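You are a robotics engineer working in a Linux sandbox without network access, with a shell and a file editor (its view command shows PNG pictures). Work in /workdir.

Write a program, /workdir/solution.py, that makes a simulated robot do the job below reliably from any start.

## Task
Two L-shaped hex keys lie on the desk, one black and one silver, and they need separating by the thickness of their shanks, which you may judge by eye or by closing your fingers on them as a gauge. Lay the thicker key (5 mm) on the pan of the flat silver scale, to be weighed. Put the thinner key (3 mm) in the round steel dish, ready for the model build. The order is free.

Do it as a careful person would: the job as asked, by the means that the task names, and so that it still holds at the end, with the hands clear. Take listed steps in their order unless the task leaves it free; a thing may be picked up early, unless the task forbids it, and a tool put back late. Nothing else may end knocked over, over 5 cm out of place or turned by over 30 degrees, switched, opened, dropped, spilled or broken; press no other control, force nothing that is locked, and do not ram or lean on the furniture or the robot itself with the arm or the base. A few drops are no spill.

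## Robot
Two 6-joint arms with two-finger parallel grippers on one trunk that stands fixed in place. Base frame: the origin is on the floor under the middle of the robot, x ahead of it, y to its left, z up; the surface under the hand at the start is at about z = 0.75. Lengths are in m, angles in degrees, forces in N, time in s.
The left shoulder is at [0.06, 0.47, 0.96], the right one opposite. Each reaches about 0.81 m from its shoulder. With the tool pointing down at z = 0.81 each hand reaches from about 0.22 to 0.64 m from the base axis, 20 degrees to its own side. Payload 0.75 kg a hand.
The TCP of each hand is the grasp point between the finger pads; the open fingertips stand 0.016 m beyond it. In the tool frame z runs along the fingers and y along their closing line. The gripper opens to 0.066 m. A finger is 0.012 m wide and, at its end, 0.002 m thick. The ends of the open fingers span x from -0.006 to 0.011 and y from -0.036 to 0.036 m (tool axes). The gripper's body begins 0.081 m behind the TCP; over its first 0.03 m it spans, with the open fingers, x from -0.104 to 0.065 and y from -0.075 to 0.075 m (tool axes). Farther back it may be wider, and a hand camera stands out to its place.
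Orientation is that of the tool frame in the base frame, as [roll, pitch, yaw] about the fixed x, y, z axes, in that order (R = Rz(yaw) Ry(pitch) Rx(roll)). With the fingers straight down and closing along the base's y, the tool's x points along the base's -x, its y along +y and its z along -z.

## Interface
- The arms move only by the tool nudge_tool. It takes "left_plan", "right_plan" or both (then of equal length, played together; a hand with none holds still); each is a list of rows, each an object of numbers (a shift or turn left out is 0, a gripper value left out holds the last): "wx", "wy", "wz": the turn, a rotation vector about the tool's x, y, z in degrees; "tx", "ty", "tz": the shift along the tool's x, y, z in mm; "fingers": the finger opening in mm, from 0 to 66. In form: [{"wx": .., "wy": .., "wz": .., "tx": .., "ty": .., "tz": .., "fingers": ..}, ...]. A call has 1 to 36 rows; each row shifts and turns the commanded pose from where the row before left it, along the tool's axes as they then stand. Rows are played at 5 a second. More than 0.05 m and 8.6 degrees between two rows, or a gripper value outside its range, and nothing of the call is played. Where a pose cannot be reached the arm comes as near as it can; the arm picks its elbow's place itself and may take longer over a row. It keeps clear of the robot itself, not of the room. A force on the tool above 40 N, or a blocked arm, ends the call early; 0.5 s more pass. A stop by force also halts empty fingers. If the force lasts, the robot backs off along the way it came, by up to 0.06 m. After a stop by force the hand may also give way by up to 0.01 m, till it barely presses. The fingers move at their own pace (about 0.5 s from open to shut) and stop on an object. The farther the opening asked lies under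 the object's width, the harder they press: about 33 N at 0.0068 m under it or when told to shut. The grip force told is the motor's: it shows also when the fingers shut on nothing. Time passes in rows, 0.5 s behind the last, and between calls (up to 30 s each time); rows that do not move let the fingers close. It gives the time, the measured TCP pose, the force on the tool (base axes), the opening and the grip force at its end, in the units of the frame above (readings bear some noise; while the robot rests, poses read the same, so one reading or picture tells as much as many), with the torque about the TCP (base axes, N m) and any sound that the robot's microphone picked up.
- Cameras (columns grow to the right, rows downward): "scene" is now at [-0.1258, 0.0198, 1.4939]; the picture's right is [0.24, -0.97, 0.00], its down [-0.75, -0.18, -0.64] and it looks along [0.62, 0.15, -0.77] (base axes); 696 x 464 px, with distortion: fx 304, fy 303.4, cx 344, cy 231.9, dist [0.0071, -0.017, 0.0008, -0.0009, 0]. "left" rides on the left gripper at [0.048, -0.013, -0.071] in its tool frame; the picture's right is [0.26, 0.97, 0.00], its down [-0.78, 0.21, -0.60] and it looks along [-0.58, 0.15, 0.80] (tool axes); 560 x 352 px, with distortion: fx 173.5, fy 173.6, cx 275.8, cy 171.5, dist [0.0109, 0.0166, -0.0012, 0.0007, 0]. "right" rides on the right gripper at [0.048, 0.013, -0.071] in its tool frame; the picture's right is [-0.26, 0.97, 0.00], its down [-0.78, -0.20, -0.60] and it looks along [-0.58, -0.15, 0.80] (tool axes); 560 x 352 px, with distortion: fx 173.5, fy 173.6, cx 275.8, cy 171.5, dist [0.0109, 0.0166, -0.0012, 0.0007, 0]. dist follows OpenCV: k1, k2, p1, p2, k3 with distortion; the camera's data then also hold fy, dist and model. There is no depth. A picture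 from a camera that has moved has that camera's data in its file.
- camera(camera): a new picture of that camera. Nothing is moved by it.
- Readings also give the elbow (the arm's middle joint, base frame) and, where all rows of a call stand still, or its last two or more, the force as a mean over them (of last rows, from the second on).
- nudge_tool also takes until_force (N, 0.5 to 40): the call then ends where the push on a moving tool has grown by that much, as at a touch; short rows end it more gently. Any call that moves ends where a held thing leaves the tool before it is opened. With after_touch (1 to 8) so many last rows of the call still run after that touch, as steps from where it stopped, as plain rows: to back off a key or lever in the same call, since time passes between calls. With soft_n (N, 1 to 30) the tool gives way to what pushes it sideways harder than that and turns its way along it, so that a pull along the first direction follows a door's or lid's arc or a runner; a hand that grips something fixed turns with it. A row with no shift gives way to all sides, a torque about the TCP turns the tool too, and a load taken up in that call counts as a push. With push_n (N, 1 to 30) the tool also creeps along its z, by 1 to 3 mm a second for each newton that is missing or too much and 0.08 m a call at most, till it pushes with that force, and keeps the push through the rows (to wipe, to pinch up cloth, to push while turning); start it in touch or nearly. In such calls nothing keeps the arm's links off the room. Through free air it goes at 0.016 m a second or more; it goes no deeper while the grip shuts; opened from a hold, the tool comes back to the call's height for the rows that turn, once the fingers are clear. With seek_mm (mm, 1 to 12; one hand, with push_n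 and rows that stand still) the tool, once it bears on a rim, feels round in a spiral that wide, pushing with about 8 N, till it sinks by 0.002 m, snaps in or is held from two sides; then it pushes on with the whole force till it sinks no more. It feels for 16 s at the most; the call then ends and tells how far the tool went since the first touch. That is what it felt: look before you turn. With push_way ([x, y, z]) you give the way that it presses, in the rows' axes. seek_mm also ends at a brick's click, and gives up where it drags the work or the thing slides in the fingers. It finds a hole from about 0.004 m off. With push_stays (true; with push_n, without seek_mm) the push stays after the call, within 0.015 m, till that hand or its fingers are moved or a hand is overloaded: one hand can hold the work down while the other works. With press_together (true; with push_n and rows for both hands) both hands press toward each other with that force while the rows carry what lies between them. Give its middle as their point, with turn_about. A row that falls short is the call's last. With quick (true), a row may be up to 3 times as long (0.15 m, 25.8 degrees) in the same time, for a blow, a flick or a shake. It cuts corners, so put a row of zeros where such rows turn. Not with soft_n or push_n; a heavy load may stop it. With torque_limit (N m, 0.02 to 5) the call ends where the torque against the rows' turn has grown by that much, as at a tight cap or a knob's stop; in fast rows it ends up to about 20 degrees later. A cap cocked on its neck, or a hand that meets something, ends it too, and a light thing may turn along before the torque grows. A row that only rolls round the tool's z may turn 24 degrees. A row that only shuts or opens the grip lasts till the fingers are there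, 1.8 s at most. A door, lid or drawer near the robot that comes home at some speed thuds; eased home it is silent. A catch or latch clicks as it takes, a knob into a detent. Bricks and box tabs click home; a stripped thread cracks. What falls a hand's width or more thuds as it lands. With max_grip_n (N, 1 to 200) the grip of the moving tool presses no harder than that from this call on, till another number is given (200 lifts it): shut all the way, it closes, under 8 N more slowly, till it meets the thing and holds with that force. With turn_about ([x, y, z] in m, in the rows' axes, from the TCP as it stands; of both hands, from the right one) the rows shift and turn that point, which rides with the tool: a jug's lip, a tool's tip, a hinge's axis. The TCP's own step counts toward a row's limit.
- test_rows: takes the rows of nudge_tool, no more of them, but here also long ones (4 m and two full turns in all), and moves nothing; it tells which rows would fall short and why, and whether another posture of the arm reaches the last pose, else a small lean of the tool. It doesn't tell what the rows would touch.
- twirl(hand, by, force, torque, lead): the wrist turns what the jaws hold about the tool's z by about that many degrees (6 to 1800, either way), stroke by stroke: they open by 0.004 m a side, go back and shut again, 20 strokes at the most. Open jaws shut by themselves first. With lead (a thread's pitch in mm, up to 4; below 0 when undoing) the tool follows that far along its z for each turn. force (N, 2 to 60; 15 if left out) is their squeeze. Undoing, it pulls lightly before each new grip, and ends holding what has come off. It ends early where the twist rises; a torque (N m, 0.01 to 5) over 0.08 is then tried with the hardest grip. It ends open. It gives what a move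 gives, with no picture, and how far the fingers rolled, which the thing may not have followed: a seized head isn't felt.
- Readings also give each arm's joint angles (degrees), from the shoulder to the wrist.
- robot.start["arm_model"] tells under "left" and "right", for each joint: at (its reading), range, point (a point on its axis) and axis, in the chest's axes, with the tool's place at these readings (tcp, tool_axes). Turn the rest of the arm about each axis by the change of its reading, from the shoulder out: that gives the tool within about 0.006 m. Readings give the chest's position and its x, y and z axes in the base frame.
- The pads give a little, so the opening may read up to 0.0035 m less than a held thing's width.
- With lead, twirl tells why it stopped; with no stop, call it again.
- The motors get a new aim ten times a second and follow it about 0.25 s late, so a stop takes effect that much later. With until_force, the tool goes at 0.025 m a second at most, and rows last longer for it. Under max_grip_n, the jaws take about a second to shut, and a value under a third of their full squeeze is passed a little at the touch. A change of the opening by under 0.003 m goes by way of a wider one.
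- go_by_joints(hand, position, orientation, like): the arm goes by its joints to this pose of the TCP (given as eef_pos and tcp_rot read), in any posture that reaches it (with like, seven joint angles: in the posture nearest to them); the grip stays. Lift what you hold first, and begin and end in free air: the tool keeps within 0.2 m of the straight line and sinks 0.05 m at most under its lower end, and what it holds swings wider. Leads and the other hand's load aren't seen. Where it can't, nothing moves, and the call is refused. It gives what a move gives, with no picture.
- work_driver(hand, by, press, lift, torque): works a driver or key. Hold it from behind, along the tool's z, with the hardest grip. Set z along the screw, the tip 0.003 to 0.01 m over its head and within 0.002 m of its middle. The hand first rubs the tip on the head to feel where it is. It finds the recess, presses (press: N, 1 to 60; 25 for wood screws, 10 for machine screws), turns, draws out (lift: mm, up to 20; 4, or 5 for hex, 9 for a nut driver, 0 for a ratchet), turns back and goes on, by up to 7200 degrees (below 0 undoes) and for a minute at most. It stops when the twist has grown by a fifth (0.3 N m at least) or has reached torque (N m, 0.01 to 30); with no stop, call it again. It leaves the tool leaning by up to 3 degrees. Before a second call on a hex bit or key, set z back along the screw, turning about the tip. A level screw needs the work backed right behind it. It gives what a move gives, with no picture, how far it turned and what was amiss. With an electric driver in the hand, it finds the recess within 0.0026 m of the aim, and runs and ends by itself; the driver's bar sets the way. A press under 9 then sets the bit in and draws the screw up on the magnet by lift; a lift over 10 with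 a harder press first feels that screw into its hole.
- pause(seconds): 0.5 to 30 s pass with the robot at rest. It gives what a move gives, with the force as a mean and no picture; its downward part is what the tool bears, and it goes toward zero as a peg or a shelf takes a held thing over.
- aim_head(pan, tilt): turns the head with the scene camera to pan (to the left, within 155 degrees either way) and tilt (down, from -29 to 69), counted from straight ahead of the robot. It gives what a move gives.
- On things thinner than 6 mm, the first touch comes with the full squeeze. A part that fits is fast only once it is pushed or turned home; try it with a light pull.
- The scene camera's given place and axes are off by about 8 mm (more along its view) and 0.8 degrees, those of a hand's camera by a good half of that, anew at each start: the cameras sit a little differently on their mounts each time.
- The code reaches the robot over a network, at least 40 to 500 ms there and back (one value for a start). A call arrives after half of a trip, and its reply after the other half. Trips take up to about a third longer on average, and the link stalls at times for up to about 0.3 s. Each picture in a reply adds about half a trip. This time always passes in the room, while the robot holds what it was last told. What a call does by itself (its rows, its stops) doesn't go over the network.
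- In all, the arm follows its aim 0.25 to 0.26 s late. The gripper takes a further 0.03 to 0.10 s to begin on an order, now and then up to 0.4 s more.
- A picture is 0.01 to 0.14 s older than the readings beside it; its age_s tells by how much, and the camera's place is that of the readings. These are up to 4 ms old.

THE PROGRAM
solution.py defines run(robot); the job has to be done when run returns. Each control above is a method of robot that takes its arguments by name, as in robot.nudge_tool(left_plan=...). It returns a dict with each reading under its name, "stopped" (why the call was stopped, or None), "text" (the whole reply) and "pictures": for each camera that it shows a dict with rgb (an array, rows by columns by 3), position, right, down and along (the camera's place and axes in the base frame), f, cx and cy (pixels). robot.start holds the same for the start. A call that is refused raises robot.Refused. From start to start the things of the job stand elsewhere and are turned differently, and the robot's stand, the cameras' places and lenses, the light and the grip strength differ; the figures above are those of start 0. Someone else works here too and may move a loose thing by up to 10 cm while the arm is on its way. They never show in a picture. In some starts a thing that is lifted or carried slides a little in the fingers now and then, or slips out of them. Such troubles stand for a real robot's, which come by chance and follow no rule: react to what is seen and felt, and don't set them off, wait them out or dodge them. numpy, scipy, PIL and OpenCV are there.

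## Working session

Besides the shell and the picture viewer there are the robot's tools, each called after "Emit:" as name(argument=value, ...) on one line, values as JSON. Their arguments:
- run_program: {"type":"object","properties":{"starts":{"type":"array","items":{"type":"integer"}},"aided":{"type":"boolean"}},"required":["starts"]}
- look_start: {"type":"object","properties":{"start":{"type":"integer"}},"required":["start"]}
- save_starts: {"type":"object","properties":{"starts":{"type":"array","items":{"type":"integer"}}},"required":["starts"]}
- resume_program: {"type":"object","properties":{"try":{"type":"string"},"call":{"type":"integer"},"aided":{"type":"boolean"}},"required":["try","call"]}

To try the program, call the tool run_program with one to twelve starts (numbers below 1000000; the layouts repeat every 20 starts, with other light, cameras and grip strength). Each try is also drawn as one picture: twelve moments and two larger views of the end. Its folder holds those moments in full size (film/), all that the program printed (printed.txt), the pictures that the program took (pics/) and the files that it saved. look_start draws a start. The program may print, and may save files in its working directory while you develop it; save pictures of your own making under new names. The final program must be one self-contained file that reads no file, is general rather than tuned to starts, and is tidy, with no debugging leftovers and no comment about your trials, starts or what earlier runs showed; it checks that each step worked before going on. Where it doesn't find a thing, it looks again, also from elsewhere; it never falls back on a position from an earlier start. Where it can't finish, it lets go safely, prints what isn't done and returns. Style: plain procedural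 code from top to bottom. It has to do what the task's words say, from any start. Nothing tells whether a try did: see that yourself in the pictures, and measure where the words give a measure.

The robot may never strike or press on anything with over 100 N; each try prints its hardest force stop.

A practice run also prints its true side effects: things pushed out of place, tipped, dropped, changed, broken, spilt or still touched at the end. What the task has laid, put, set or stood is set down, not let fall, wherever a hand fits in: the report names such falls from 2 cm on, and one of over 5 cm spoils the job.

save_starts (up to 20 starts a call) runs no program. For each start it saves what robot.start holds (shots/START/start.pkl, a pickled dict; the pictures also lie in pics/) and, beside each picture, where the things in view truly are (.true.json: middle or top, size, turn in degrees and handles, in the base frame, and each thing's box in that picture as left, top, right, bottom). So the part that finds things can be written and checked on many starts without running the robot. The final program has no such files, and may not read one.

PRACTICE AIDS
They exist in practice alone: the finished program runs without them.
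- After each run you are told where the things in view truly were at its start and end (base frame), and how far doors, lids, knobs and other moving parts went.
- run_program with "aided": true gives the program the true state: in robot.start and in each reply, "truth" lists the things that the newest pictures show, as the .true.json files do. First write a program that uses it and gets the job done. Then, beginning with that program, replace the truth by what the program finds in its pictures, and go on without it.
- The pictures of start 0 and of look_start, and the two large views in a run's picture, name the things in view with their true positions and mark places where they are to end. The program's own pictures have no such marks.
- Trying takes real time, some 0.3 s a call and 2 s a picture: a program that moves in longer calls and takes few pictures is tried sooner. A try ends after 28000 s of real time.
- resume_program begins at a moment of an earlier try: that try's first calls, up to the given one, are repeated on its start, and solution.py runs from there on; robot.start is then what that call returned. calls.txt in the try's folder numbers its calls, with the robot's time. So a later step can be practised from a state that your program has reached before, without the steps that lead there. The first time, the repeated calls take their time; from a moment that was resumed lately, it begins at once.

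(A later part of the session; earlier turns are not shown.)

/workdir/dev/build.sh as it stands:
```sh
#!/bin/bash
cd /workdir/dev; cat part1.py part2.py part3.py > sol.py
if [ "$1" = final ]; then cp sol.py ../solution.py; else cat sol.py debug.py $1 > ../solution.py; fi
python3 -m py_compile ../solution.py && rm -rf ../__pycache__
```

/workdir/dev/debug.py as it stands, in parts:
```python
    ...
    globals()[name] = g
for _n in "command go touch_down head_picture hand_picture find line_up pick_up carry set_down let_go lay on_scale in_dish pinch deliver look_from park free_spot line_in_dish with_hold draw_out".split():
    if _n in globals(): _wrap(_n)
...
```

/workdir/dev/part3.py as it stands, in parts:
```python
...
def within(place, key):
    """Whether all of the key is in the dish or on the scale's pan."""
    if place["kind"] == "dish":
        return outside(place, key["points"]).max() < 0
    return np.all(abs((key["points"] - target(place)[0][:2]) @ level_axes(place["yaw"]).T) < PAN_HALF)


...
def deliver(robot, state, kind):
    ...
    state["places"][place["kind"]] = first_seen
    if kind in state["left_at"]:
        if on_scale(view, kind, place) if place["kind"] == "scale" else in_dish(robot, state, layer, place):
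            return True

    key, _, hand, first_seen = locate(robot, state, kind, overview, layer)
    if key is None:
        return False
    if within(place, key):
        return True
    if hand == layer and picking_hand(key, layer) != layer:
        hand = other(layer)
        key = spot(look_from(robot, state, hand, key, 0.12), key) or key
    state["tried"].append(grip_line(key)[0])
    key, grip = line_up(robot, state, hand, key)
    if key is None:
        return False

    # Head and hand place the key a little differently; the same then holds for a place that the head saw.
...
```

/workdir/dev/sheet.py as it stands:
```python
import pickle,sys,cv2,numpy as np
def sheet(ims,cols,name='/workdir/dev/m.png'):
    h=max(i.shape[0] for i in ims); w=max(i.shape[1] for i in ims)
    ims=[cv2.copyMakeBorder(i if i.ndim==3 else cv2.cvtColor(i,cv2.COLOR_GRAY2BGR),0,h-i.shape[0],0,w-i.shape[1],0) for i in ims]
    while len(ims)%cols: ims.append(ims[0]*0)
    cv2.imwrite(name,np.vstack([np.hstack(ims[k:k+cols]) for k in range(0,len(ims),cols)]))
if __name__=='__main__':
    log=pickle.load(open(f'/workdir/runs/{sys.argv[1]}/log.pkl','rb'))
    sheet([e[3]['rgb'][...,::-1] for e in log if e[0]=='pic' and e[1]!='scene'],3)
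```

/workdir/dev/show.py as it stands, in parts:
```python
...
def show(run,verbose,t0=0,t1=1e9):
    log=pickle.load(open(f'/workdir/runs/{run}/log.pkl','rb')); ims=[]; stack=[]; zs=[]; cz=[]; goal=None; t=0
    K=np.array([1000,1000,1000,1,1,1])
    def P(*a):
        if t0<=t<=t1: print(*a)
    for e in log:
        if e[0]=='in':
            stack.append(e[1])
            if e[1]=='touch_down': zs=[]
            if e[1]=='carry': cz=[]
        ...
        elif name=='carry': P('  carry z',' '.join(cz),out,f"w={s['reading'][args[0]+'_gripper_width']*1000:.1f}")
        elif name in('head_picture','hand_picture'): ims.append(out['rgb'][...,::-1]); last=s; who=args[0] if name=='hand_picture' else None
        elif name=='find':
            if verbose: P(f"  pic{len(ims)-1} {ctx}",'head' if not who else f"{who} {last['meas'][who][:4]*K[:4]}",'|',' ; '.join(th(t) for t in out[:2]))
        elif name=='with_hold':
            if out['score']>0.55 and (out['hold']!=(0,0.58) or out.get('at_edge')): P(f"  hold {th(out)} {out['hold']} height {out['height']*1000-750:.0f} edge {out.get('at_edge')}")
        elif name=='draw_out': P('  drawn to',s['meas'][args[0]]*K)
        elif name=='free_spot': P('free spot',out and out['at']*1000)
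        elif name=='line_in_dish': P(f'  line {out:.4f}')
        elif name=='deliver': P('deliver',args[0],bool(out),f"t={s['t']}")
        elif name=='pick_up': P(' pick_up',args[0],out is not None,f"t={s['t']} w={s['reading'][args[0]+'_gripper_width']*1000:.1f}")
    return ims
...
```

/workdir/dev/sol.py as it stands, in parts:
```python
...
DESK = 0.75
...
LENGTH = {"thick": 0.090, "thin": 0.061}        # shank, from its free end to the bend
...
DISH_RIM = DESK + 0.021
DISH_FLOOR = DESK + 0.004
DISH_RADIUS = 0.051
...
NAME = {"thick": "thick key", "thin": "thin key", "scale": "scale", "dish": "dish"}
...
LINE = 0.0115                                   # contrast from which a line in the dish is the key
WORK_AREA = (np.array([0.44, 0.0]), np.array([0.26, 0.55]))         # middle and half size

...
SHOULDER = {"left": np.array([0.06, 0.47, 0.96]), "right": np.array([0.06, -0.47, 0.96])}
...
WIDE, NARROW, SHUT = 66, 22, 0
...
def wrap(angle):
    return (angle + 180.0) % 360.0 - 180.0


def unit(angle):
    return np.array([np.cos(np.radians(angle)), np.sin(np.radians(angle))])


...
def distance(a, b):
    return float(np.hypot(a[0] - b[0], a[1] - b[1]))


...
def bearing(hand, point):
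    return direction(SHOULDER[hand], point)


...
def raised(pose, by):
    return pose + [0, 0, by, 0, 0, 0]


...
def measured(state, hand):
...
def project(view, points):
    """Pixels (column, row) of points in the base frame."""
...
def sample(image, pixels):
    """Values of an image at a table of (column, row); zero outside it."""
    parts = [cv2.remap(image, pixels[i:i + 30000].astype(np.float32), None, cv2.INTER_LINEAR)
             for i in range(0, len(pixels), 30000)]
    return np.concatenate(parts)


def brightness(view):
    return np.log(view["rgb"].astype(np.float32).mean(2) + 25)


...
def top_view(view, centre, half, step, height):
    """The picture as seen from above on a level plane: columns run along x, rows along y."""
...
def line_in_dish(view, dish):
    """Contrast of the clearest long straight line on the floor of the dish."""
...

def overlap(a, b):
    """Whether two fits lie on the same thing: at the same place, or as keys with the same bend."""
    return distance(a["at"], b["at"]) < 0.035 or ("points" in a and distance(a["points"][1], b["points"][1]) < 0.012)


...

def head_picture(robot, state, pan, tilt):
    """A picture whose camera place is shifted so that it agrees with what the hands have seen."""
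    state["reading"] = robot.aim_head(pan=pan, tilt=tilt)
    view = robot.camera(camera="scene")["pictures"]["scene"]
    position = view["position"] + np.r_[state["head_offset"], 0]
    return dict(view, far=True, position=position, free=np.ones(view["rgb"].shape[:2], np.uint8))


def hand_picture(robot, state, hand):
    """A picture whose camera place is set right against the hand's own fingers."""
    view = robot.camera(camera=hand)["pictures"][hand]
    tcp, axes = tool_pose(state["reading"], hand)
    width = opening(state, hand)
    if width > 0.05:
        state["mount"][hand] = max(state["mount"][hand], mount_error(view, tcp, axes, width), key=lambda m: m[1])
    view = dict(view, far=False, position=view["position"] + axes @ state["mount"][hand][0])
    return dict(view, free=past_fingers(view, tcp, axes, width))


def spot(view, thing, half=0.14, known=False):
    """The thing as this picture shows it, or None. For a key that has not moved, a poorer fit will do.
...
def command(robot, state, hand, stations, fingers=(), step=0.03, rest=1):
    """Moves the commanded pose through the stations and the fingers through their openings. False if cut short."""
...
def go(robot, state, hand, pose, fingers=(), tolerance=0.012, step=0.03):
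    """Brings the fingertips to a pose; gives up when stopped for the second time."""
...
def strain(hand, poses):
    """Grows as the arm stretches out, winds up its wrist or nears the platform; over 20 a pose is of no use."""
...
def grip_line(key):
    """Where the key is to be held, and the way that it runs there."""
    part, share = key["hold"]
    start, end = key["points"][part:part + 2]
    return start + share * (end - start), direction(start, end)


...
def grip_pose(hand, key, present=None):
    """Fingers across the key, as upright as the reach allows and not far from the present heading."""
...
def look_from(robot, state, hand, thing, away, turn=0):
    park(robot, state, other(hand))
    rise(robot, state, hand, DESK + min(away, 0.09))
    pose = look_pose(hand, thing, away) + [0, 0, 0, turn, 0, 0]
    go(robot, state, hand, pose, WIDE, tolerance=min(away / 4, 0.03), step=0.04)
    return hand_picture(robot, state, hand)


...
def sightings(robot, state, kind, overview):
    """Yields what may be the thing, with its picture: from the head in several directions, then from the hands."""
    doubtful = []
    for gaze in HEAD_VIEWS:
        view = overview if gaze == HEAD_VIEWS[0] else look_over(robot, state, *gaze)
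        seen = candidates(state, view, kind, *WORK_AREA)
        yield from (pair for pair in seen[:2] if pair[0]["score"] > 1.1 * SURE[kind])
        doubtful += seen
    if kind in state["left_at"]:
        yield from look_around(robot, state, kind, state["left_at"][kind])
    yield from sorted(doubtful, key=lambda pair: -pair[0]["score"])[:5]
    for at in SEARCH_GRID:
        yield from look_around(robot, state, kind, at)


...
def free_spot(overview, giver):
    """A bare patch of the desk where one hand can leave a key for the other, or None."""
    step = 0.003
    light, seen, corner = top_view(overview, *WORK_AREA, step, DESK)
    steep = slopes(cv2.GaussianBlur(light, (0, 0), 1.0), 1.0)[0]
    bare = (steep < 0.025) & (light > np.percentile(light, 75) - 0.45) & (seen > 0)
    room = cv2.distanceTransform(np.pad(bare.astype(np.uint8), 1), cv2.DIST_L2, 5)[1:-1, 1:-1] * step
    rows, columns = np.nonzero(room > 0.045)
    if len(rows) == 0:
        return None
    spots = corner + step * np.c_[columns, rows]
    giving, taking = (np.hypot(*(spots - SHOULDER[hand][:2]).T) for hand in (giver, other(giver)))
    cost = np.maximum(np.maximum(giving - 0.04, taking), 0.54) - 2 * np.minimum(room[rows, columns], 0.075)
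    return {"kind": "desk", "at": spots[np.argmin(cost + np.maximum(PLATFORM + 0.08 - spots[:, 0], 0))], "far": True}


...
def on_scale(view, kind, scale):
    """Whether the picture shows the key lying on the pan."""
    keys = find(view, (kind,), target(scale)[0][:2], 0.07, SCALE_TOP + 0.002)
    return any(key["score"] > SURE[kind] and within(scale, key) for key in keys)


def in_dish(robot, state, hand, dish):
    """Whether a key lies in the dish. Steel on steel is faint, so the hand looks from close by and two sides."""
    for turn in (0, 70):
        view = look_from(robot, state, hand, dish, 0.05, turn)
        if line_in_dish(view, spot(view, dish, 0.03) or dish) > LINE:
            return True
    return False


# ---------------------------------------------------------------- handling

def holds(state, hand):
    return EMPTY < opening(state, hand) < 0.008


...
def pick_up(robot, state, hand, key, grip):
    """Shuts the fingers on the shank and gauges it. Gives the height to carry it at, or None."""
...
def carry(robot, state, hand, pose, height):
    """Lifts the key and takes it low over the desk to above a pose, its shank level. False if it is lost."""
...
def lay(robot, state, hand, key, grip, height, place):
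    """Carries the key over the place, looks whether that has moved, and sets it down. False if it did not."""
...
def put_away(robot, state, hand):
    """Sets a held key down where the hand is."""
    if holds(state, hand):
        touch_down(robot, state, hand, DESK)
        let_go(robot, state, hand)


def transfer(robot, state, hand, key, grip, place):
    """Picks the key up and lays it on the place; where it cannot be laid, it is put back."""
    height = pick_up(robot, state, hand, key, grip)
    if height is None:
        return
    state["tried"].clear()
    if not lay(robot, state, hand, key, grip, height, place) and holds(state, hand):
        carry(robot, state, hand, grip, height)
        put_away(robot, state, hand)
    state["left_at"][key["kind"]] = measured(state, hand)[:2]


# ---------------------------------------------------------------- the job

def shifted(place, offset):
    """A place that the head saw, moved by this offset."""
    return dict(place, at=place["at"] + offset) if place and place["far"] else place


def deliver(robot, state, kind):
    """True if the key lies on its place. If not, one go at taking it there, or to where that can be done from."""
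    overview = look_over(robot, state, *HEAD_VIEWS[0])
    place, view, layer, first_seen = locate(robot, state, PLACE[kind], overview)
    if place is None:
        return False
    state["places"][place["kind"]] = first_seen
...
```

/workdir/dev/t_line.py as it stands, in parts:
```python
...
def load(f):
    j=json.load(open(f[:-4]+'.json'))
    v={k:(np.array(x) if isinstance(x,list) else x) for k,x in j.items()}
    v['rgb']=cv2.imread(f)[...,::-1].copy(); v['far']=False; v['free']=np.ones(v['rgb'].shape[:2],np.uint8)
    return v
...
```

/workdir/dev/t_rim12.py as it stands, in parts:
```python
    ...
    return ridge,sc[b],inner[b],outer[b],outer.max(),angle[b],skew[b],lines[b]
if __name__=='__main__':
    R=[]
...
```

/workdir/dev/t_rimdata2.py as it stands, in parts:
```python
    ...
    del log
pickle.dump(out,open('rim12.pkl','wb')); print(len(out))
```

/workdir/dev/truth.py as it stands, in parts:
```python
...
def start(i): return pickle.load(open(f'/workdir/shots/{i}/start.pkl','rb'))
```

View /workdir/dev/m.png

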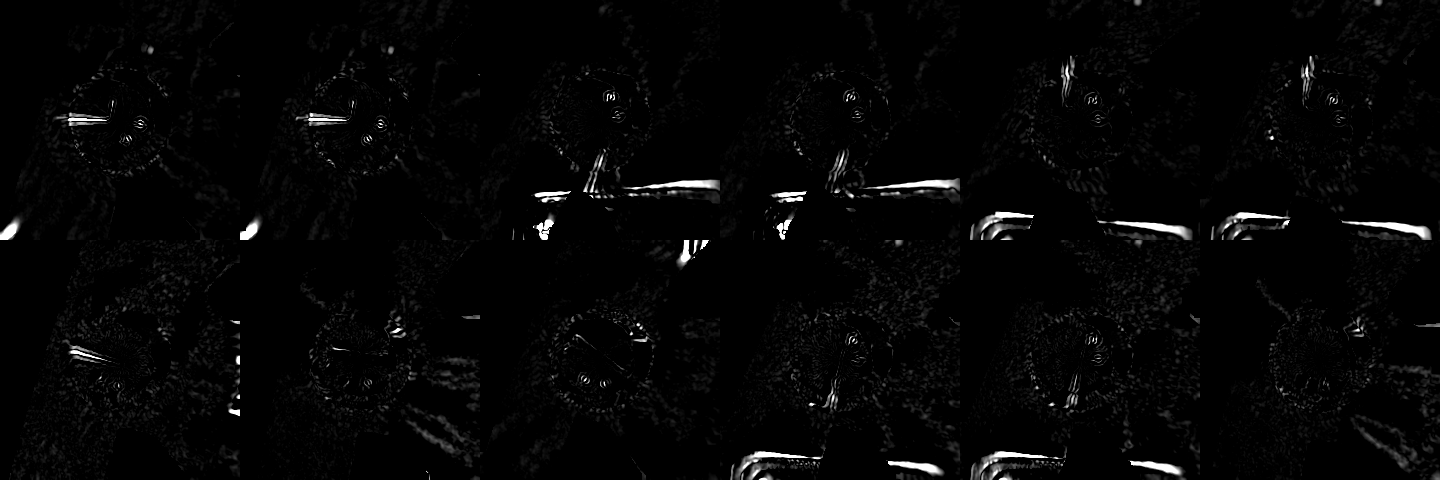

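```bash
cd /workdir/dev; python3 - <<'E'
s=open('part2.py').read()
s=s.replace('''def overlap(a, b):''','''def over_rim(view, dish):
    """The thin key if it leans out of the dish over the rim, else None. Only its shank is made out.

    Turning the picture about the dish's middle leaves the dish as it is, so the difference shows the key."""
    light, seen, _ = top_view(view, dish["at"], (0.1, 0.1), 0.001, DISH_RIM)
    light = cv2.GaussianBlur(light, (0, 0), 0.7)
    turned = [cv2.warpAffine(light, cv2.getRotationMatrix2D((100, 100), by, 1), (200, 200)) for by in (-5, 0, 5)]
    ridge = abs(light[:200, :200] - np.median(turned, axis=0)) * cv2.erode(seen[:200, :200], np.ones((9, 9), np.uint8))
    angle, skew = np.array(list(itertools.product(range(360), range(-48, 49, 3)))).T
    crossings, ways = DISH_RADIUS * unit(angle).T, unit(angle + skew).T
    lines = sample(ridge, 100 + 1000 * crossings[:, None] + np.arange(-28, 33)[:, None] * ways[:, None])
    floor, wall, stub = (np.median(lines[:, first:last], axis=1) for first, last in ((0, 13), (13, 26), (31, 39)))
    best = np.argmax(floor * wall * stub)
    if np.cbrt(floor * wall * stub)[best] < CROSSING:
        return None
    out = 0.003 + 0.001 * np.sum(lines[best, 31:] > 0.3 * stub[best])
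    inner, outer = dish["at"] + crossings[best] + np.outer([out - LENGTH["thin"], out], ways[best])
    return {"kind": "thin", "at": (inner + outer) / 2, "points": np.array([outer, inner, inner]), "aslant": True,
            "at_edge": True, "height": DISH_FLOOR + 0.002, "hold": (0, (out + 0.022) / LENGTH["thin"])}


def overlap(a, b):''')
open('part2.py','w').write(s)
s=open('part1.py').read()
s=s.replace('''WORK_AREA =''','''CROSSING = 0.04                                 # the same for a line across its rim
WORK_AREA =''',1)
open('part1.py','w').write(s)
E
./build.sh; cat > t_rim3.py <<'E'
import pickle,sys,inspect
import sol
from sol import *
src=inspect.getsource(over_rim).replace('return {"kind"','return {"s":(np.cbrt(floor*wall*stub)[best],floor[best],wall[best],stub[best]),"out":out,"way":angle[best]+skew[best],"kind"').replace('< CROSSING','< 0')
exec(src)
if __name__=='__main__':
  for f in ('rim.pkl','rim12.pkl'):
    R=sorted([(over_rim(v,dish),name) for name,v,dish in pickle.load(open(f,'rb'))],key=lambda x:-x[0]['s'][0])
    for k,name in R[:7 if f=='rim.pkl' else 13]: print(name,*np.round(k['s'],3),'out',round(k['out']*1000),'way',k['way'],(k['at']*1000).round())
    print()
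E
python3 t_rim3.py
```

```text
036_start2102 9 0.107 0.112 0.112 0.097 out 16 way 279 [ 515. -119.]
036_start2102 10 0.103 0.088 0.161 0.078 out 10 way 269 [ 515. -111.]
036_start2102 38 0.098 0.056 0.21 0.08 out 14 way 284 [ 514. -116.]
034_start1003 full 0.05 70 0.023 0.086 0.005 0.032 out 9 way 269 [ 517. -164.]
034_start1036 full 0.03 0 0.022 0.072 0.044 0.004 out 8 way 196 [ 525. -271.]
034_start1036 full 0.05 70 0.022 0.114 0.022 0.004 out 11 way 218 [ 527. -276.]
034_start1003 full 0.05 0 0.021 0.125 0.006 0.012 out 8 way 270 [ 511. -160.]

015_start83 8 0.22 0.321 0.512 0.065 out 15 way 185 [ 500. -134.]
015_start83 10 0.201 0.28 0.53 0.054 out 13 way 185 [ 502. -134.]
019_start1019 13 0.081 0.14 0.091 0.041 out 10 way 210 [ 496. -170.]
036_start2102 37 0.078 0.068 0.092 0.076 out 12 way 283 [ 519. -115.]
015_start84 10 0.071 0.027 0.152 0.086 out 25 way 108 [457.  38.]
036_start2102 8 0.069 0.061 0.067 0.08 out 11 way 284 [ 518. -116.]
015_start84 12 0.063 0.028 0.111 0.081 out 15 way 109 [458.  28.]
015_start82 8 0.042 0.075 0.068 0.015 out 12 way 106 [521. -53.]
015_start82 10 0.035 0.051 0.065 0.013 out 12 way 115 [521. -53.]
033_start1033 13 0.026 0.127 0.018 0.008 out 18 way 294 [ 602. -199.]
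033_start1038 13 0.021 0.006 0.022 0.072 out 10 way 329 [ 559. -242.]
034_start1019 5 0.021 0.05 0.011 0.016 out 14 way 90 [ 527. -131.]
035_start2001 40 0.02 0.008 0.075 0.013 out 10 way 385 [ 528. -175.]
```

```bash
cd /workdir/dev; python3 - <<'E'
s=open('part2.py').read()
old=s[s.index('def over_rim('):s.index('def overlap(')]
new='''def over_rim(view, dish):
    """The thin key if it leans out of the dish over the rim, else None. Only its shank is made out.

    The dish looks alike all round, so a sloping line that differs from its neighbours on both sides is the key."""
    angle, skew, step = np.meshgrid(range(360), range(-48, 49, 3), np.arange(-28, 33) / 1000, indexing="ij")
    points = np.stack([*(DISH_RADIUS * unit(angle) + step * unit(angle + skew)), 0.4 * step], -1)
    pixels = project(view, points + [*dish["at"], DISH_RIM]).reshape(-1, step.shape[2], 2)
    light = sample(cv2.GaussianBlur(brightness(view), (0, 0), 0.7), pixels).reshape(step.shape)
    free = sample(view["free"], pixels).reshape(step.shape)
    ridge = abs(light - np.median([np.roll(light, by, 0) for by in (-5, 0, 5)], axis=0))
    ridge *= np.roll(free, -5, 0) * free * np.roll(free, 5, 0)
    parts = np.array([np.median(ridge[..., first:last], axis=2) for first, last in ((0, 13), (13, 26), (31, 39))])
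    scores = parts.prod(0) * (parts.min(0) > CROSSING)      # over the floor, over the wall, and outside
    if scores.max() == 0:
        return None
    best = np.unravel_index(np.argmax(scores), scores.shape)
    stub = 0.003 + 0.001 * np.sum(ridge[best][31:] > 0.3 * parts[2][best])
    ends = np.outer([stub, stub - LENGTH["thin"]], unit((angle + skew)[best][0]))
    outer, inner = dish["at"] + points[best][28, :2] + ends
    return {"kind": "thin", "at": (outer + inner) / 2, "points": np.array([outer, inner, inner]), "aslant": True,
            "at_edge": True, "height": DISH_FLOOR + 0.002, "hold": (0, (stub + 0.022) / LENGTH["thin"])}


'''
s=s.replace(old,new); open('part2.py','w').write(s)
s=open('part1.py').read()
s=s.replace('CROSSING = 0.04  ','CROSSING = 0.025 '); open('part1.py','w').write(s)

s=open('part3.py').read()
old=s[s.index('def in_dish('):s.index('# ---------------------------------------------------------------- handling')]
new='''def in_dish(robot, state, hand, view, dish):
    """Whether the thin key lies in the dish, and the key itself if it leans out over the rim instead.

    Steel on steel is faint, so the hand looks from close by, and if need be from a second side."""
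    propped = over_rim(view, dish)
    for turn in (0, 70):
        view = look_from(robot, state, hand, dish, 0.05, turn)
        dish = spot(view, dish, 0.03) or dish
        propped = over_rim(view, dish) or propped
        if propped or line_in_dish(view, dish) > LINE:
            return propped is None, propped
    return False, None


'''
s=s.replace(old,new)
old=s[s.index('def transfer('):s.index('# ---------------------------------------------------------------- the job')]
new='''def transfer(robot, state, hand, key, grip, place):
    """Picks the key up and lays it on the place, or back if that cannot be done. False if it got no grip."""
    height = pick_up(robot, state, hand, key, grip)
    if height is None:
        return False
    state["tried"].clear()
    if not lay(robot, state, hand, key, grip, height, place) and holds(state, hand):
        carry(robot, state, hand, grip, height)
        put_away(robot, state, hand)
    state["left_at"][key["kind"]] = measured(state, hand)[:2]
    return True


def tuck_in(robot, state, hand, key, dish):
    """Takes a key that leans out of the dish by its lower part and lays it wholly inside. False if it got no grip."""
    print(f"The {NAME[key['kind']]} leans over the rim of the dish.")
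    grip = grip_pose(hand, key, measured(state, hand)[3])[0]
    if grip is None:
        return False
    for above in (0.06, 0.03):
        go(robot, state, hand, raised(grip, above), NARROW, tolerance=0.003)
    return transfer(robot, state, hand, key, grip, dish)


'''
s=s.replace(old,new)
s=s.replace('''    if kind in state["left_at"]:
        if on_scale(view, kind, place) if place["kind"] == "scale" else in_dish(robot, state, layer, place):
            return True
''','''    if kind in state["left_at"] and place["kind"] == "scale" and on_scale(view, kind, place):
        return True
    if kind in state["left_at"] and place["kind"] == "dish":
        laid, propped = in_dish(robot, state, layer, view, place)
        if laid or (propped and tuck_in(robot, state, layer, propped, place)):
            return laid
''')
open('part3.py','w').write(s)
s=open('debug.py').read()
s=s.replace('on_scale in_dish','on_scale in_dish over_rim tuck_in'); open('debug.py','w').write(s)
s=open('show.py').read()
s=s.replace("        elif name=='line_in_dish'","        elif name=='over_rim': P('  over_rim',out and (out['points'][:2]*1000).round().tolist())\n        elif name=='line_in_dish'"); open('show.py','w').write(s)
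E
./build.sh; cat > t_rim3.py <<'E'
import pickle,sys,inspect,time
import sol
from sol import *
src=inspect.getsource(over_rim).replace('return {"kind"','return {"s":(parts.min(0).max(),*parts[:,best[0],best[1]]),"out":stub,"way":(angle+skew)[best][0],"kind"').replace('(parts.min(0) > CROSSING)','(parts.min(0) > min(CROSSING,0.99*parts.min(0).max()))')
exec(src)
if __name__=='__main__':
  for f in ('rim.pkl','rim12.pkl'):
    t=time.time()
    R=sorted([(over_rim(v,dish),name) for name,v,dish in pickle.load(open(f,'rb'))],key=lambda x:-x[0]['s'][0])
    for k,name in R[:6 if f=='rim.pkl' else 12]: print(name,*np.round(k['s'],3),'out',round(k['out']*1000),'way',k['way'],(k['at']*1000).round())
    print((time.time()-t)/len(R))
E
python3 t_rim3.py
```

```text
036_start2102 10 0.131 0.136 0.131 0.133 out 13 way 270 [ 516. -114.]
036_start2102 9 0.124 0.136 0.128 0.124 out 15 way 270 [ 518. -117.]
036_start2102 38 0.108 0.078 0.213 0.113 out 14 way 275 [ 517. -115.]
034_start1036 full 0.05 70 0.011 0.012 0.018 0.011 out 9 way 267 [ 509. -263.]
034_start1019 empty 0.05 0 0.011 0.011 0.014 0.013 out 19 way 35 [ 539. -123.]
034_start1030 empty 0.03 0 0.01 0.01 0.012 0.01 out 16 way 122 [ 250. -392.]
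0.09677833499330463
036_start2102 37 0.076 0.076 0.079 0.079 out 12 way 278 [ 522. -115.]
015_start83 8 0.072 0.379 0.472 0.063 out 14 way 188 [ 501. -133.]
015_start83 10 0.065 0.362 0.499 0.051 out 14 way 188 [ 501. -133.]
036_start2102 8 0.059 0.059 0.063 0.066 out 11 way 274 [ 521. -115.]
019_start1019 13 0.044 0.124 0.089 0.041 out 12 way 210 [ 494. -171.]
015_start84 10 0.025 0.025 0.056 0.051 out 13 way 134 [463.  30.]
015_start84 12 0.015 0.015 0.028 0.041 out 13 way 133 [463.  29.]
015_start82 10 0.014 0.029 0.024 0.014 out 13 way 162 [526. -43.]
015_start82 8 0.013 0.06 0.05 0.013 out 11 way 118 [525. -52.]
033_start1036 16 0.012 0.026 0.015 0.012 out 14 way 154 [ 507. -252.]
034_start1030 9 0.012 0.013 0.012 0.02 out 26 way 240 [ 214. -429.]
015_start81 1 0.011 0.011 0.012 0.011 out 16 way 132 [ 454. -146.]
0.09527313152206278
```

```bash
cd /workdir/dev; cat > prop.py <<'E'

# ---- development harness: drops the thin key across the rim of the dish, again and again
_lay = lay
_H = {"left": 4, "rng": None}
def lay(robot, state, hand, key, grip, height, place):
    if not _H["left"] or place["kind"] != "dish":
        return _lay(robot, state, hand, key, grip, height, place)
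    rng = _H["rng"]
    along = unit(grip[3]) @ (key["points"][:2].mean(0) - grip_line(key)[0])
    for _ in range(500):
        out, side = rng.uniform(-0.02, -0.004), rng.uniform(0, 360)
        heading = side + rng.uniform(-30, 30) + rng.choice([0, 180])
        at = place["at"] + (DISH_RADIUS + out) * unit(side) - along * unit(heading)
        heading = bearing(hand, at) + wrap(heading - bearing(hand, at))
        pose = np.r_[at, DESK, heading, 0, 0]
        if strain(hand, pose[None])[0] < 0.8: break
    if carry(robot, state, hand, pose, height):
        command(robot, state, hand, [], 20, rest=3)
    print(f"HARNESS drop out {out*1000:.0f} side {side:.0f} heading {heading:.0f} t={state['reading']['time_s']}")
    _H["left"] -= 1
    return False
def run(robot):
    state = {"reading": robot.start, "places": {}, "left_at": {}, "tried": [], "head_offset": np.zeros(2)}
    state["aim"] = {hand: measured(state, hand) for hand in SHOULDER}
    state["lags"] = {hand: {"up": 1.6, "down": -0.4} for hand in SHOULDER}
    state["mount"] = {hand: (np.zeros(3), 0.3) for hand in SHOULDER}
    _H["rng"] = np.random.default_rng(int(1e5 * abs(robot.start["left_eef_pos"][0] + robot.start["right_eef_pos"][2])))
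    try:
        idle = 0
        for _ in range(9):
            before = state["reading"]["time_s"]
            if deliver(robot, state, "thin"):
                print("HARNESS done"); break
            idle += state["reading"]["time_s"] - before > 85
            if idle >= 2:
                print("HARNESS stuck"); break
    finally:
        _pk.dump(_LOG, open("log.pkl", "wb"))
E
./build.sh prop.py
```

```text
(no output)
```

Emit:
run_program(starts=[2203,2206,2208,2209])

```text
start 2203: the program ran to its end; ended at 62 s after 42 calls; force stops 0; side effects: none; picture: runs/037_start2203/film.png
truly, at the start (base frame, m): 5 mm black hex key middle [0.37, -0.019, 0.752], turned 147.0 degrees; parts scale pan top [0.558, 0.12, 0.768], turned -90.0 degrees; 3 mm silver hex key middle [0.384, -0.189, 0.751], turned -161.0 degrees; steel parts dish middle [0.537, -0.137, 0.76], turned -121.0 degrees; parts scale tare button middle [0.454, 0.065, 0.769], slid to -0.0 (shut 0.0, open 0.002); hub carrier middle [0.568, -0.414, 0.766], turned -70.0 degrees; drive shaft middle [0.628, -0.34, 0.753], turned -94.0 degrees; hub carrier middle [0.567, -0.462, 0.766], turned -120.0 degrees; parts scale middle [0.54, 0.12, 0.759], turned -90.0 degrees; drive shaft middle [0.65, -0.34, 0.753], turned -84.0 degrees; model shock absorber middle [0.567, -0.515, 0.757], turned -90.0 degrees
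truly, at the end (base frame, m): 5 mm black hex key middle [0.37, -0.019, 0.752], turned 147.0 degrees; parts scale pan top [0.558, 0.12, 0.768], turned -90.0 degrees; 3 mm silver hex key middle [0.505, -0.138, 0.765], turned -124.0 degrees; steel parts dish middle [0.537, -0.137, 0.76], turned -121.0 degrees; steel washer middle [0.548, -0.113, 0.755], turned -81.0 degrees; steel washer middle [0.564, -0.128, 0.755], turned -121.0 degrees; parts scale tare button middle [0.454, 0.065, 0.769], slid to -0.0 (shut 0.0, open 0.002); gearbox cover middle [0.738, -0.132, 0.761], turned 176.0 degrees; drive shaft middle [0.628, -0.34, 0.753], turned -94.0 degrees; drive shaft middle [0.65, -0.34, 0.753], turned -84.0 degrees; parts scale middle [0.54, 0.12, 0.759], turned -90.0 degrees; hub carrier middle [0.568, -0.414, 0.766], turned -70.0 degrees; model rear wing middle [0.74, -0.35, 0.781], turned -6.0 degrees; hub carrier middle [0.567, -0.462, 0.766], turned -120.0 degrees; right suspension arm middle [0.842, 0.069, 0.779], turned to -0.0 degrees (shut 0.0, open 22.0); model car chassis middle [0.893, -0.121, 0.766], turned -179.0 degrees
truly, parts that move: parts scale tare button slides from 0 (shut) to 2 (open) mm: -0 at the start, -0 to -0 on the way, -0 at the end; tester knob turns from 0 (shut) to 135 (open) degrees: 45 at the start, 45 to 45 on the way, 45 at the end; right suspension arm turns from 0 (shut) to 22 (open) degrees: -0 at the start, -0 to -0 on the way, -0 at the end; tester switch slides from 0 (shut) to 10 (open) mm: 0 at the start, 0 to 0 on the way, 0 at the end; shock absorber rod slides from 0 (shut) to 11 (open) mm: -0 at the start, -0 to -0 on the way, -0 at the end
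Holding the thin key; the fingers read 2.2 mm.
HARNESS drop out -16 side 198 heading 13 t=49.3
HARNESS done

start 2206: the program ran to its end; ended at 282 s after 216 calls; force stops 0; side effects: none; picture: runs/037_start2206/film.png
truly, at the start (base frame, m): 5 mm black hex key middle [0.33, -0.026, 0.752], turned -99.0 degrees; parts scale pan top [0.508, 0.07, 0.768], turned -90.0 degrees; 3 mm silver hex key middle [0.376, -0.181, 0.751], turned 71.0 degrees; steel parts dish middle [0.504, -0.169, 0.76], turned -108.0 degrees; parts scale tare button middle [0.404, 0.015, 0.769], slid to -0.0 (shut 0.0, open 0.002); parts scale middle [0.49, 0.07, 0.759], turned -90.0 degrees; drive shaft middle [0.578, -0.39, 0.753], turned -94.0 degrees; hub carrier middle [0.518, -0.464, 0.766], turned -70.0 degrees; drive shaft middle [0.6, -0.39, 0.753], turned -84.0 degrees; small screwdriver middle [0.585, 0.314, 0.758], turned 7.0 degrees; hub carrier middle [0.517, -0.511, 0.766], turned -120.0 degrees; model rear wing middle [0.69, -0.4, 0.781], turned -6.0 degrees; gearbox cover middle [0.688, -0.182, 0.761], turned 176.0 degrees; model shock absorber middle [0.517, -0.565, 0.757], turned -90.0 degrees; tester knob middle [0.62, -0.545, 0.782], turned to 45.0 degrees (shut 0.0, open 135.0)
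truly, at the end (base frame, m): 5 mm black hex key middle [0.33, -0.026, 0.752], turned -99.0 degrees; parts scale pan top [0.508, 0.07, 0.768], turned -90.0 degrees; 3 mm silver hex key middle [0.529, -0.16, 0.756], turned -102.0 degrees; steel parts dish middle [0.52, -0.158, 0.76], turned -110.0 degrees; steel washer middle [0.519, -0.134, 0.755], turned -70.0 degrees; steel washer middle [0.542, -0.143, 0.755], turned -105.0 degrees; gearbox cover middle [0.688, -0.182, 0.761], turned 176.0 degrees; parts scale tare button middle [0.404, 0.015, 0.769], slid to -0.0 (shut 0.0, open 0.002); drive shaft middle [0.578, -0.39, 0.753], turned -94.0 degrees; parts scale middle [0.49, 0.07, 0.759], turned -90.0 degrees; drive shaft middle [0.6, -0.39, 0.753], turned -84.0 degrees; model rear wing middle [0.69, -0.4, 0.781], turned -6.0 degrees; hub carrier middle [0.518, -0.464, 0.766], turned -70.0 degrees; right suspension arm middle [0.792, 0.019, 0.779], turned to -0.0 degrees (shut 0.0, open 22.0); model car chassis middle [0.843, -0.171, 0.766], turned -179.0 degrees; hub carrier middle [0.517, -0.511, 0.766], turned -120.0 degrees
truly, parts that move: parts scale tare button slides from 0 (shut) to 2 (open) mm: -0 at the start, -0 to -0 on the way, -0 at the end; tester knob turns from 0 (shut) to 135 (open) degrees: 45 at the start, 45 to 45 on the way, 45 at the end; right suspension arm turns from 0 (shut) to 22 (open) degrees: -0 at the start, -0 to -0 on the way, -0 at the end; shock absorber rod slides from 0 (shut) to 11 (open) mm: -0 at the start, -0 to -0 on the way, -0 at the end; tester switch slides from 0 (shut) to 10 (open) mm: 0 at the start, 0 to 0 on the way, 0 at the end; pinion shaft turns from 0 (shut) to 360 (open) degrees: -0 at the start,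 -0 to -0 on the way, -0 at the end; crown gear turns from 0 (shut) to 360 (open) degrees: -0 at the start, -0 to -0 on the way, -0 at the end
Holding the thin key; the fingers read 2.2 mm.
HARNESS drop out -10 side 152 heading 179 t=42.6
The thin key leans over the rim of the dish.
Holding the thin key; the fingers read 2.2 mm.
HARNESS drop out -4 side 123 heading 115 t=91.3
Holding the thin key; the fingers read 2.0 mm.
HARNESS drop out -5 side 140 heading -51 t=156.2
Holding the thin key; the fingers read 2.2 mm.
HARNESS drop out -19 side 278 heading 103 t=210.3
The thin key leans over the rim of the dish.
Holding the thin key; the fingers read 1.4 mm.
HARNESS done

start 2208: the program ran to its end; ended at 133 s after 90 calls; force stops 0; side effects: none; picture: runs/037_start2208/film.png
truly, at the start (base frame, m): 5 mm black hex key middle [0.3, 0.048, 0.752], turned 56.0 degrees; parts scale pan top [0.558, 0.07, 0.768], turned -90.0 degrees; 3 mm silver hex key middle [0.433, -0.26, 0.751], turned -34.0 degrees; steel parts dish middle [0.427, -0.096, 0.76], turned -109.0 degrees; parts scale tare button middle [0.454, 0.015, 0.769], slid to -0.0 (shut 0.0, open 0.002); steel washer middle [0.433, -0.071, 0.755], turned -69.0 degrees; parts scale middle [0.54, 0.07, 0.759], turned -90.0 degrees; steel washer middle [0.451, -0.081, 0.755], turned -109.0 degrees; hub carrier middle [0.568, -0.464, 0.766], turned -70.0 degrees; drive shaft middle [0.628, -0.39, 0.753], turned -94.0 degrees; drive shaft middle [0.65, -0.39, 0.753], turned -84.0 degrees; hub carrier middle [0.567, -0.512, 0.766], turned -120.0 degrees; small screwdriver middle [0.635, 0.314, 0.758], turned 7.0 degrees; model shock absorber middle [0.566, -0.565, 0.757], turned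 -90.0 degrees; model rear wing middle [0.74, -0.4, 0.781], turned -6.0 degrees
truly, at the end (base frame, m): 5 mm black hex key middle [0.3, 0.048, 0.752], turned 56.0 degrees; parts scale pan top [0.558, 0.07, 0.768], turned -90.0 degrees; 3 mm silver hex key middle [0.419, -0.085, 0.755], turned -132.0 degrees; steel parts dish middle [0.427, -0.096, 0.76], turned -109.0 degrees; steel washer middle [0.451, -0.081, 0.755], turned -109.0 degrees; steel washer middle [0.433, -0.07, 0.755], turned -69.0 degrees; parts scale tare button middle [0.454, 0.015, 0.769], slid to -0.0 (shut 0.0, open 0.002); parts scale middle [0.54, 0.07, 0.759], turned -90.0 degrees; gearbox cover middle [0.738, -0.182, 0.761], turned 176.0 degrees; drive shaft middle [0.628, -0.39, 0.753], turned -94.0 degrees; drive shaft middle [0.65, -0.39, 0.753], turned -84.0 degrees; instruction sheet middle [0.385, 0.7, 0.75], its own corners [[0.273, 0.763, 0.75], [0.288, 0.615, 0.75], [0.497, 0.637, 0.75], [0.482, 0.784, 0.75]], 100% lying open; hub carrier middle [0.568, -0.464, 0.766], turned -70.0 degrees; small screwdriver middle [0.635, 0.314, 0.758], turned 7.0 degrees; right suspension arm middle [0.842, 0.019, 0.779], turned to -0.0 degrees (shut 0.0, open 22.0); model rear wing middle [0.74, -0.4, 0.781], turned -6.0 degrees
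truly, parts that move: parts scale tare button slides from 0 (shut) to 2 (open) mm: -0 at the start, -0 to -0 on the way, -0 at the end; tester knob turns from 0 (shut) to 135 (open) degrees: 45 at the start, 45 to 45 on the way, 45 at the end; tester switch slides from 0 (shut) to 10 (open) mm: 0 at the start, 0 to 0 on the way, 0 at the end; shock absorber rod slides from 0 (shut) to 11 (open) mm: -0 at the start, -0 to -0 on the way, -0 at the end; right suspension arm turns from 0 (shut) to 22 (open) degrees: -0 at the start, -0 to -0 on the way, -0 at the end
Holding the thin key; the fingers read 2.0 mm.
HARNESS drop out -5 side 301 heading 121 t=53.2
Holding the thin key; the fingers read 2.5 mm.
HARNESS drop out -12 side 87 heading 73 t=120.7
HARNESS done

start 2209: the program ran to its end; ended at 92 s after 73 calls; force stops 0; side effects: none; picture: runs/037_start2209/film.png
truly, at the start (base frame, m): 5 mm black hex key middle [0.316, 0.273, 0.752], turned -46.0 degrees; parts scale pan top [0.508, 0.17, 0.768], turned -90.0 degrees; 3 mm silver hex key middle [0.419, 0.004, 0.751], turned 13.0 degrees; steel parts dish middle [0.482, -0.082, 0.76], turned -68.0 degrees; parts scale tare button middle [0.404, 0.115, 0.769], slid to -0.0 (shut 0.0, open 0.002); parts scale middle [0.49, 0.17, 0.759], turned -90.0 degrees; steel washer middle [0.469, -0.059, 0.755], turned -28.0 degrees; small screwdriver middle [0.586, 0.414, 0.758], turned 7.0 degrees; white cap middle [0.66, 0.361, 0.758], turned 39.0 degrees
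truly, at the end (base frame, m): 5 mm black hex key middle [0.316, 0.273, 0.752], turned -46.0 degrees; parts scale pan top [0.508, 0.17, 0.768], turned -90.0 degrees; 3 mm silver hex key middle [0.458, -0.078, 0.756], turned 0.0 degrees; steel parts dish middle [0.483, -0.079, 0.76], turned -68.0 degrees; steel washer middle [0.471, -0.055, 0.755], turned -27.0 degrees; steel washer middle [0.492, -0.057, 0.755], turned -67.0 degrees; parts scale tare button middle [0.404, 0.115, 0.769], slid to -0.0 (shut 0.0, open 0.002); gearbox cover middle [0.688, -0.082, 0.761], turned 176.0 degrees; drive shaft middle [0.578, -0.29, 0.753], turned -94.0 degrees; drive shaft middle [0.6, -0.29, 0.753], turned -84.0 degrees; parts scale middle [0.49, 0.17, 0.759], turned -90.0 degrees; wheel nut middle [0.515, -0.365, 0.78], turned -70.0 degrees; hub carrier middle [0.518, -0.364, 0.766], turned -70.0 degrees; model rear wing middle [0.69, -0.3, 0.781], turned -6.0 degrees; hub carrier middle [0.517, -0.412, 0.766], turned -120.0 degrees; small screwdriver middle [0.586, 0.414, 0.758], turned 7.0 degrees
truly, parts that move: parts scale tare button slides from 0 (shut) to 2 (open) mm: -0 at the start, -0 to -0 on the way, -0 at the end; shock absorber rod slides from 0 (shut) to 11 (open) mm: -0 at the start, -0 to -0 on the way, -0 at the end; tester switch slides from 0 (shut) to 10 (open) mm: 0 at the start, 0 to 0 on the way, 0 at the end; tester knob turns from 0 (shut) to 135 (open) degrees: 45 at the start, 45 to 45 on the way, 45 at the end; right suspension arm turns from 0 (shut) to 22 (open) degrees: -0 at the start, -0 to -0 on the way, -0 at the end
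Holding the thin key; the fingers read 2.0 mm.
HARNESS drop out -11 side 194 heading 11 t=37.0
The thin key leans over the rim of the dish.
No good grip on the thin key.
HARNESS done
```

```bash
cd /workdir/dev; python3 show.py 037_start2203 1 - 49 | cut -c1-150;  python3 show.py 037_start2209 1 - 37 | cut -c1-170;  python3 show.py 037_start2206 0 - 42 | grep -v "carry z" | cut -c1-150
cat > dishsheet.py <<'E'
import pickle,sys,glob
from sol import *
ims=[]
for d in sorted(glob.glob(f'../runs/{sys.argv[1]}*')):
    log=pickle.load(open(d+'/log.pkl','rb')); n=-1
    for e in log:
        if e[0]=='out' and e[1] in('head_picture','hand_picture'): v=e[3]; n+=1; s=e[4]; who=e[2][0] if e[1]=='hand_picture' else None
        if e[0]=='out' and e[1]=='over_rim' and s['meas'][who][2]<0.85:
            l,_,c=top_view(v,e[2][0]['at'],(0.085,0.085),0.0007,DISH_RIM)
            l=(np.clip((l-np.percentile(l,8))/(np.percentile(l,99)-np.percentile(l,8)),0,1)**0.8*255).astype(np.uint8)[:240,:240]
            l=cv2.cvtColor(l,cv2.COLOR_GRAY2BGR)
            if e[3]:
                for p in (*e[3]['points'][:2],grip_line(e[3])[0]): cv2.circle(l,tuple(((p-c)/0.0007).astype(int).tolist()),3,(0,0,255),1)
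            cv2.putText(l,f"{d[-4:]} {n}",(2,12),0,0.45,(0,160,255),1); ims.append(l)
ims+=[ims[0]*0]*(-len(ims)%6)
cv2.imwrite('m.png',np.vstack([np.hstack(ims[i:i+6]) for i in range(0,len(ims),6)]))
E
python3 dishsheet.py 037
```

```text
deliver thin False t=49.3
  pic6 deliver head | dish 0.36 (526,-131) 61
  pic7 deliver right [ 510.6 -146.2  888.9   35.5] | dish 0.47 (534,-134) 63
  over_rim None
  pic8 in_dish right [ 525.4 -138.3  818.8   35.4] | dish 0.40 (536,-137) 127
  over_rim None
  line 0.0891
deliver thin True t=61.5
deliver thin False t=37.0
  pic5 deliver head | dish 0.35 (483,-82) 175
  pic6 deliver right [466.6 -96.8 888.5  42.1] | dish 0.52 (487,-87) -20
  over_rim [[422.0, -76.0], [482.0, -74.0]]
  pic7 in_dish right [478.6 -89.9 822.5  42.1] | dish 0.56 (484,-84) -133
  over_rim [[427.0, -74.0], [487.0, -68.0]]
  touch -0.3: 757.1/8 754.0/8 753.8/11 753.7/14 F [-13.5, -14.8, 12.0] pose [455.2 -71.6 753.7   6.    0.2   0. ]
 pick_up right False t=77.2 w=13.3
  pic7 deliver right [478.6 -89.9 822.5  42.1] | thick 0.84 (312,266) -46 ; thin 0.46 (600,-291) 97
  pic8 deliver head | thick 0.88 (314,266) -48 ; thin 0.41 (581,-292) 86
  pic9 deliver head | thick 0.83 (310,266) -48 ; thick 0.54 (626,-414) 180
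  pic10 deliver right [ 428.4 -111.3  947.6   44.1] | thin 0.57 (474,-81) 177 ; thick 0.45 (520,76) -175
  hold thin 0.57 (474,-81) 177 (0, 0.58) height 2 edge True
  pic11 deliver right [459.5 -92.6 870.1  43.4] | thin 0.53 (469,-77) 177
deliver thin True t=91.7
deliver thin False t=42.6
  over_rim [[433.0, -152.0], [494.0, -160.0]]
  over_rim [[434.0, -152.0], [494.0, -157.0]]
  touch -1.2: 756.9/8 753.4/7 752.8/10 752.8/13 F [-6.4, -5.7, 11.9] pose [ 481.1 -156.4  752.8   -4.6    0.1   -0.1]
  drawn to [ 482.2 -156.2  752.6   -4.7    0.3   -0. ]
 pick_up right True t=79.8 w=2.2
deliver thin False t=91.3
  over_rim None
  over_rim None
  line 0.0052
  over_rim None
  line 0.0037
  touch 0.1: 751.8/6 750.2/7 750.2/10 750.1/13 F [-7.7, -6.5, 12.6] pose [509.8 -74.4 750.1   6.5  12.    1.3]
  drawn to [511.3 -74.6 749.6   6.5  12.2   1.4]
 pick_up right True t=148.6 w=2.0
deliver thin False t=156.2
  over_rim None
  over_rim None
  line 0.0064
  over_rim None
  line 0.0023
  hold thin 0.59 (440,-168) 113 (0, 0.78) height 2 edge True
  touch -1.4: 751.0/8 748.8/8 748.6/11 748.6/14 F [-7.2, -6.8, 15.1] pose [ 435.6 -149.9  748.6  115.1    0.2   -0.2]
  drawn to [ 435.7 -149.2  748.7  114.8    0.     0.1]
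 pick_up right True t=202.9 w=2.2
deliver thin False t=210.3
  over_rim [[531.0, -223.0], [515.0, -164.0]]
  over_rim [[533.0, -223.0], [515.0, -165.0]]
  touch -1.2: 754.7/8 753.0/10 752.9/13 752.8/16 F [1.3, 0.1, 15.4] pose [ 525.2 -190.4  752.8  107.     0.4    0.3]
  drawn to [ 526.  -189.5  753.1  106.9    0.7    0.5]
 pick_up right True t=252.0 w=1.4
  touch -0.9: 755.3/8 753.2/9 753.0/12 753.1/15 F [0.4, 1.9, 12.8] pose [ 520.8 -162.8  753.1   84.1    0.3    0.1]
deliver thin False t=269.8
  over_rim None
  over_rim None
  line 0.0850
deliver thin True t=281.7
```

View /workdir/dev/m.png

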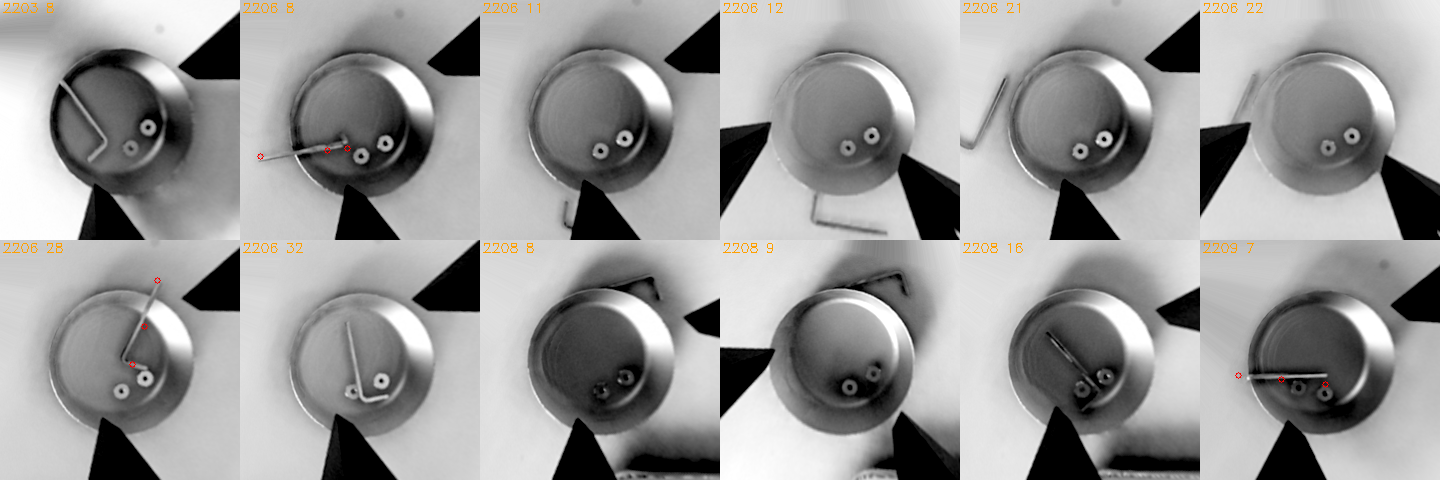

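```bash
cd /workdir/dev; python3 - <<'E'
s=open('part3.py').read()
old=s[s.index('def transfer('):s.index('# ---------------------------------------------------------------- the job')]
new='''def transfer(robot, state, hand, key, grip, place):
    """Picks the key up and lays it on the place; where it cannot be laid, it is put back."""
    height = pick_up(robot, state, hand, key, grip)
    if height is None:
        return
    state["tried"].clear()
    if not lay(robot, state, hand, key, grip, height, place) and holds(state, hand):
        carry(robot, state, hand, grip, height)
        put_away(robot, state, hand)
    state["left_at"][key["kind"]] = measured(state, hand)[:2]


def tuck_in(robot, state, hand, key, dish):
    """Takes a key that leans out of the dish by its lower part and lays it inside. False if no hold is left to try."""
    print(f"The {NAME[key['kind']]} leans over the rim of the dish.")
    for inside in (0.022, 0.036, 0.029, 0.015):
        key = dict(key, hold=(0, (key["stub"] + inside) / LENGTH[key["kind"]]))
        grip = grip_pose(hand, key, measured(state, hand)[3])[0]
        if grip is not None and all(distance(grip, at) > 0.004 for at in state["tried"]):
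            state["tried"].append(grip[:2])
            for above in (0.06, 0.03):
                go(robot, state, hand, raised(grip, above), NARROW, tolerance=0.003)
            transfer(robot, state, hand, key, grip, dish)
            return True
    return False


'''
s=s.replace(old,new)
s=s.replace('''    if kind in state["left_at"] and place["kind"] == "scale" and on_scale(view, kind, place):
        return True
    if kind in state["left_at"] and place["kind"] == "dish":
        laid, propped = in_dish(robot, state, layer, view, place)
        if laid or (propped and tuck_in(robot, state, layer, propped, place)):
            return laid
''','''    laid, propped = False, None
    if kind in state["left_at"] and place["kind"] == "scale":
        laid = on_scale(view, kind, place)
    elif kind in state["left_at"]:
        laid, propped = in_dish(robot, state, layer, view, place)
    if laid or (propped and tuck_in(robot, state, layer, propped, place)):
        return laid
''')
s=s.replace('''    if within(place, key):
        return True
''','''    if within(place, key) and not propped:
        return True
''')
open('part3.py','w').write(s)
s=open('part2.py').read()
s=s.replace('''    return {"kind": "thin", "at": (outer + inner) / 2, "points": np.array([outer, inner, inner]), "aslant": True,
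            "at_edge": True, "height": DISH_FLOOR + 0.002, "hold": (0, (stub + 0.022) / LENGTH["thin"])}
''','''    return {"kind": "thin", "at": (outer + inner) / 2, "points": np.array([outer, inner, inner]), "stub": stub,
            "height": DISH_FLOOR + 0.002, "aslant": True, "at_edge": True}
''')
open('part2.py','w').write(s)
s=open('dishsheet.py').read()
s=s.replace("(*e[3]['points'][:2],grip_line(e[3])[0])","e[3]['points'][:2]"); open('dishsheet.py','w').write(s)
s=open('prop.py').read()
s=s.replace("rng.uniform(-0.02, -0.004)","rng.uniform(-0.016, -0.007)").replace("range(9)","range(11)"); open('prop.py','w').write(s)
E
./build.sh prop.py
```

```text
(no output)
```

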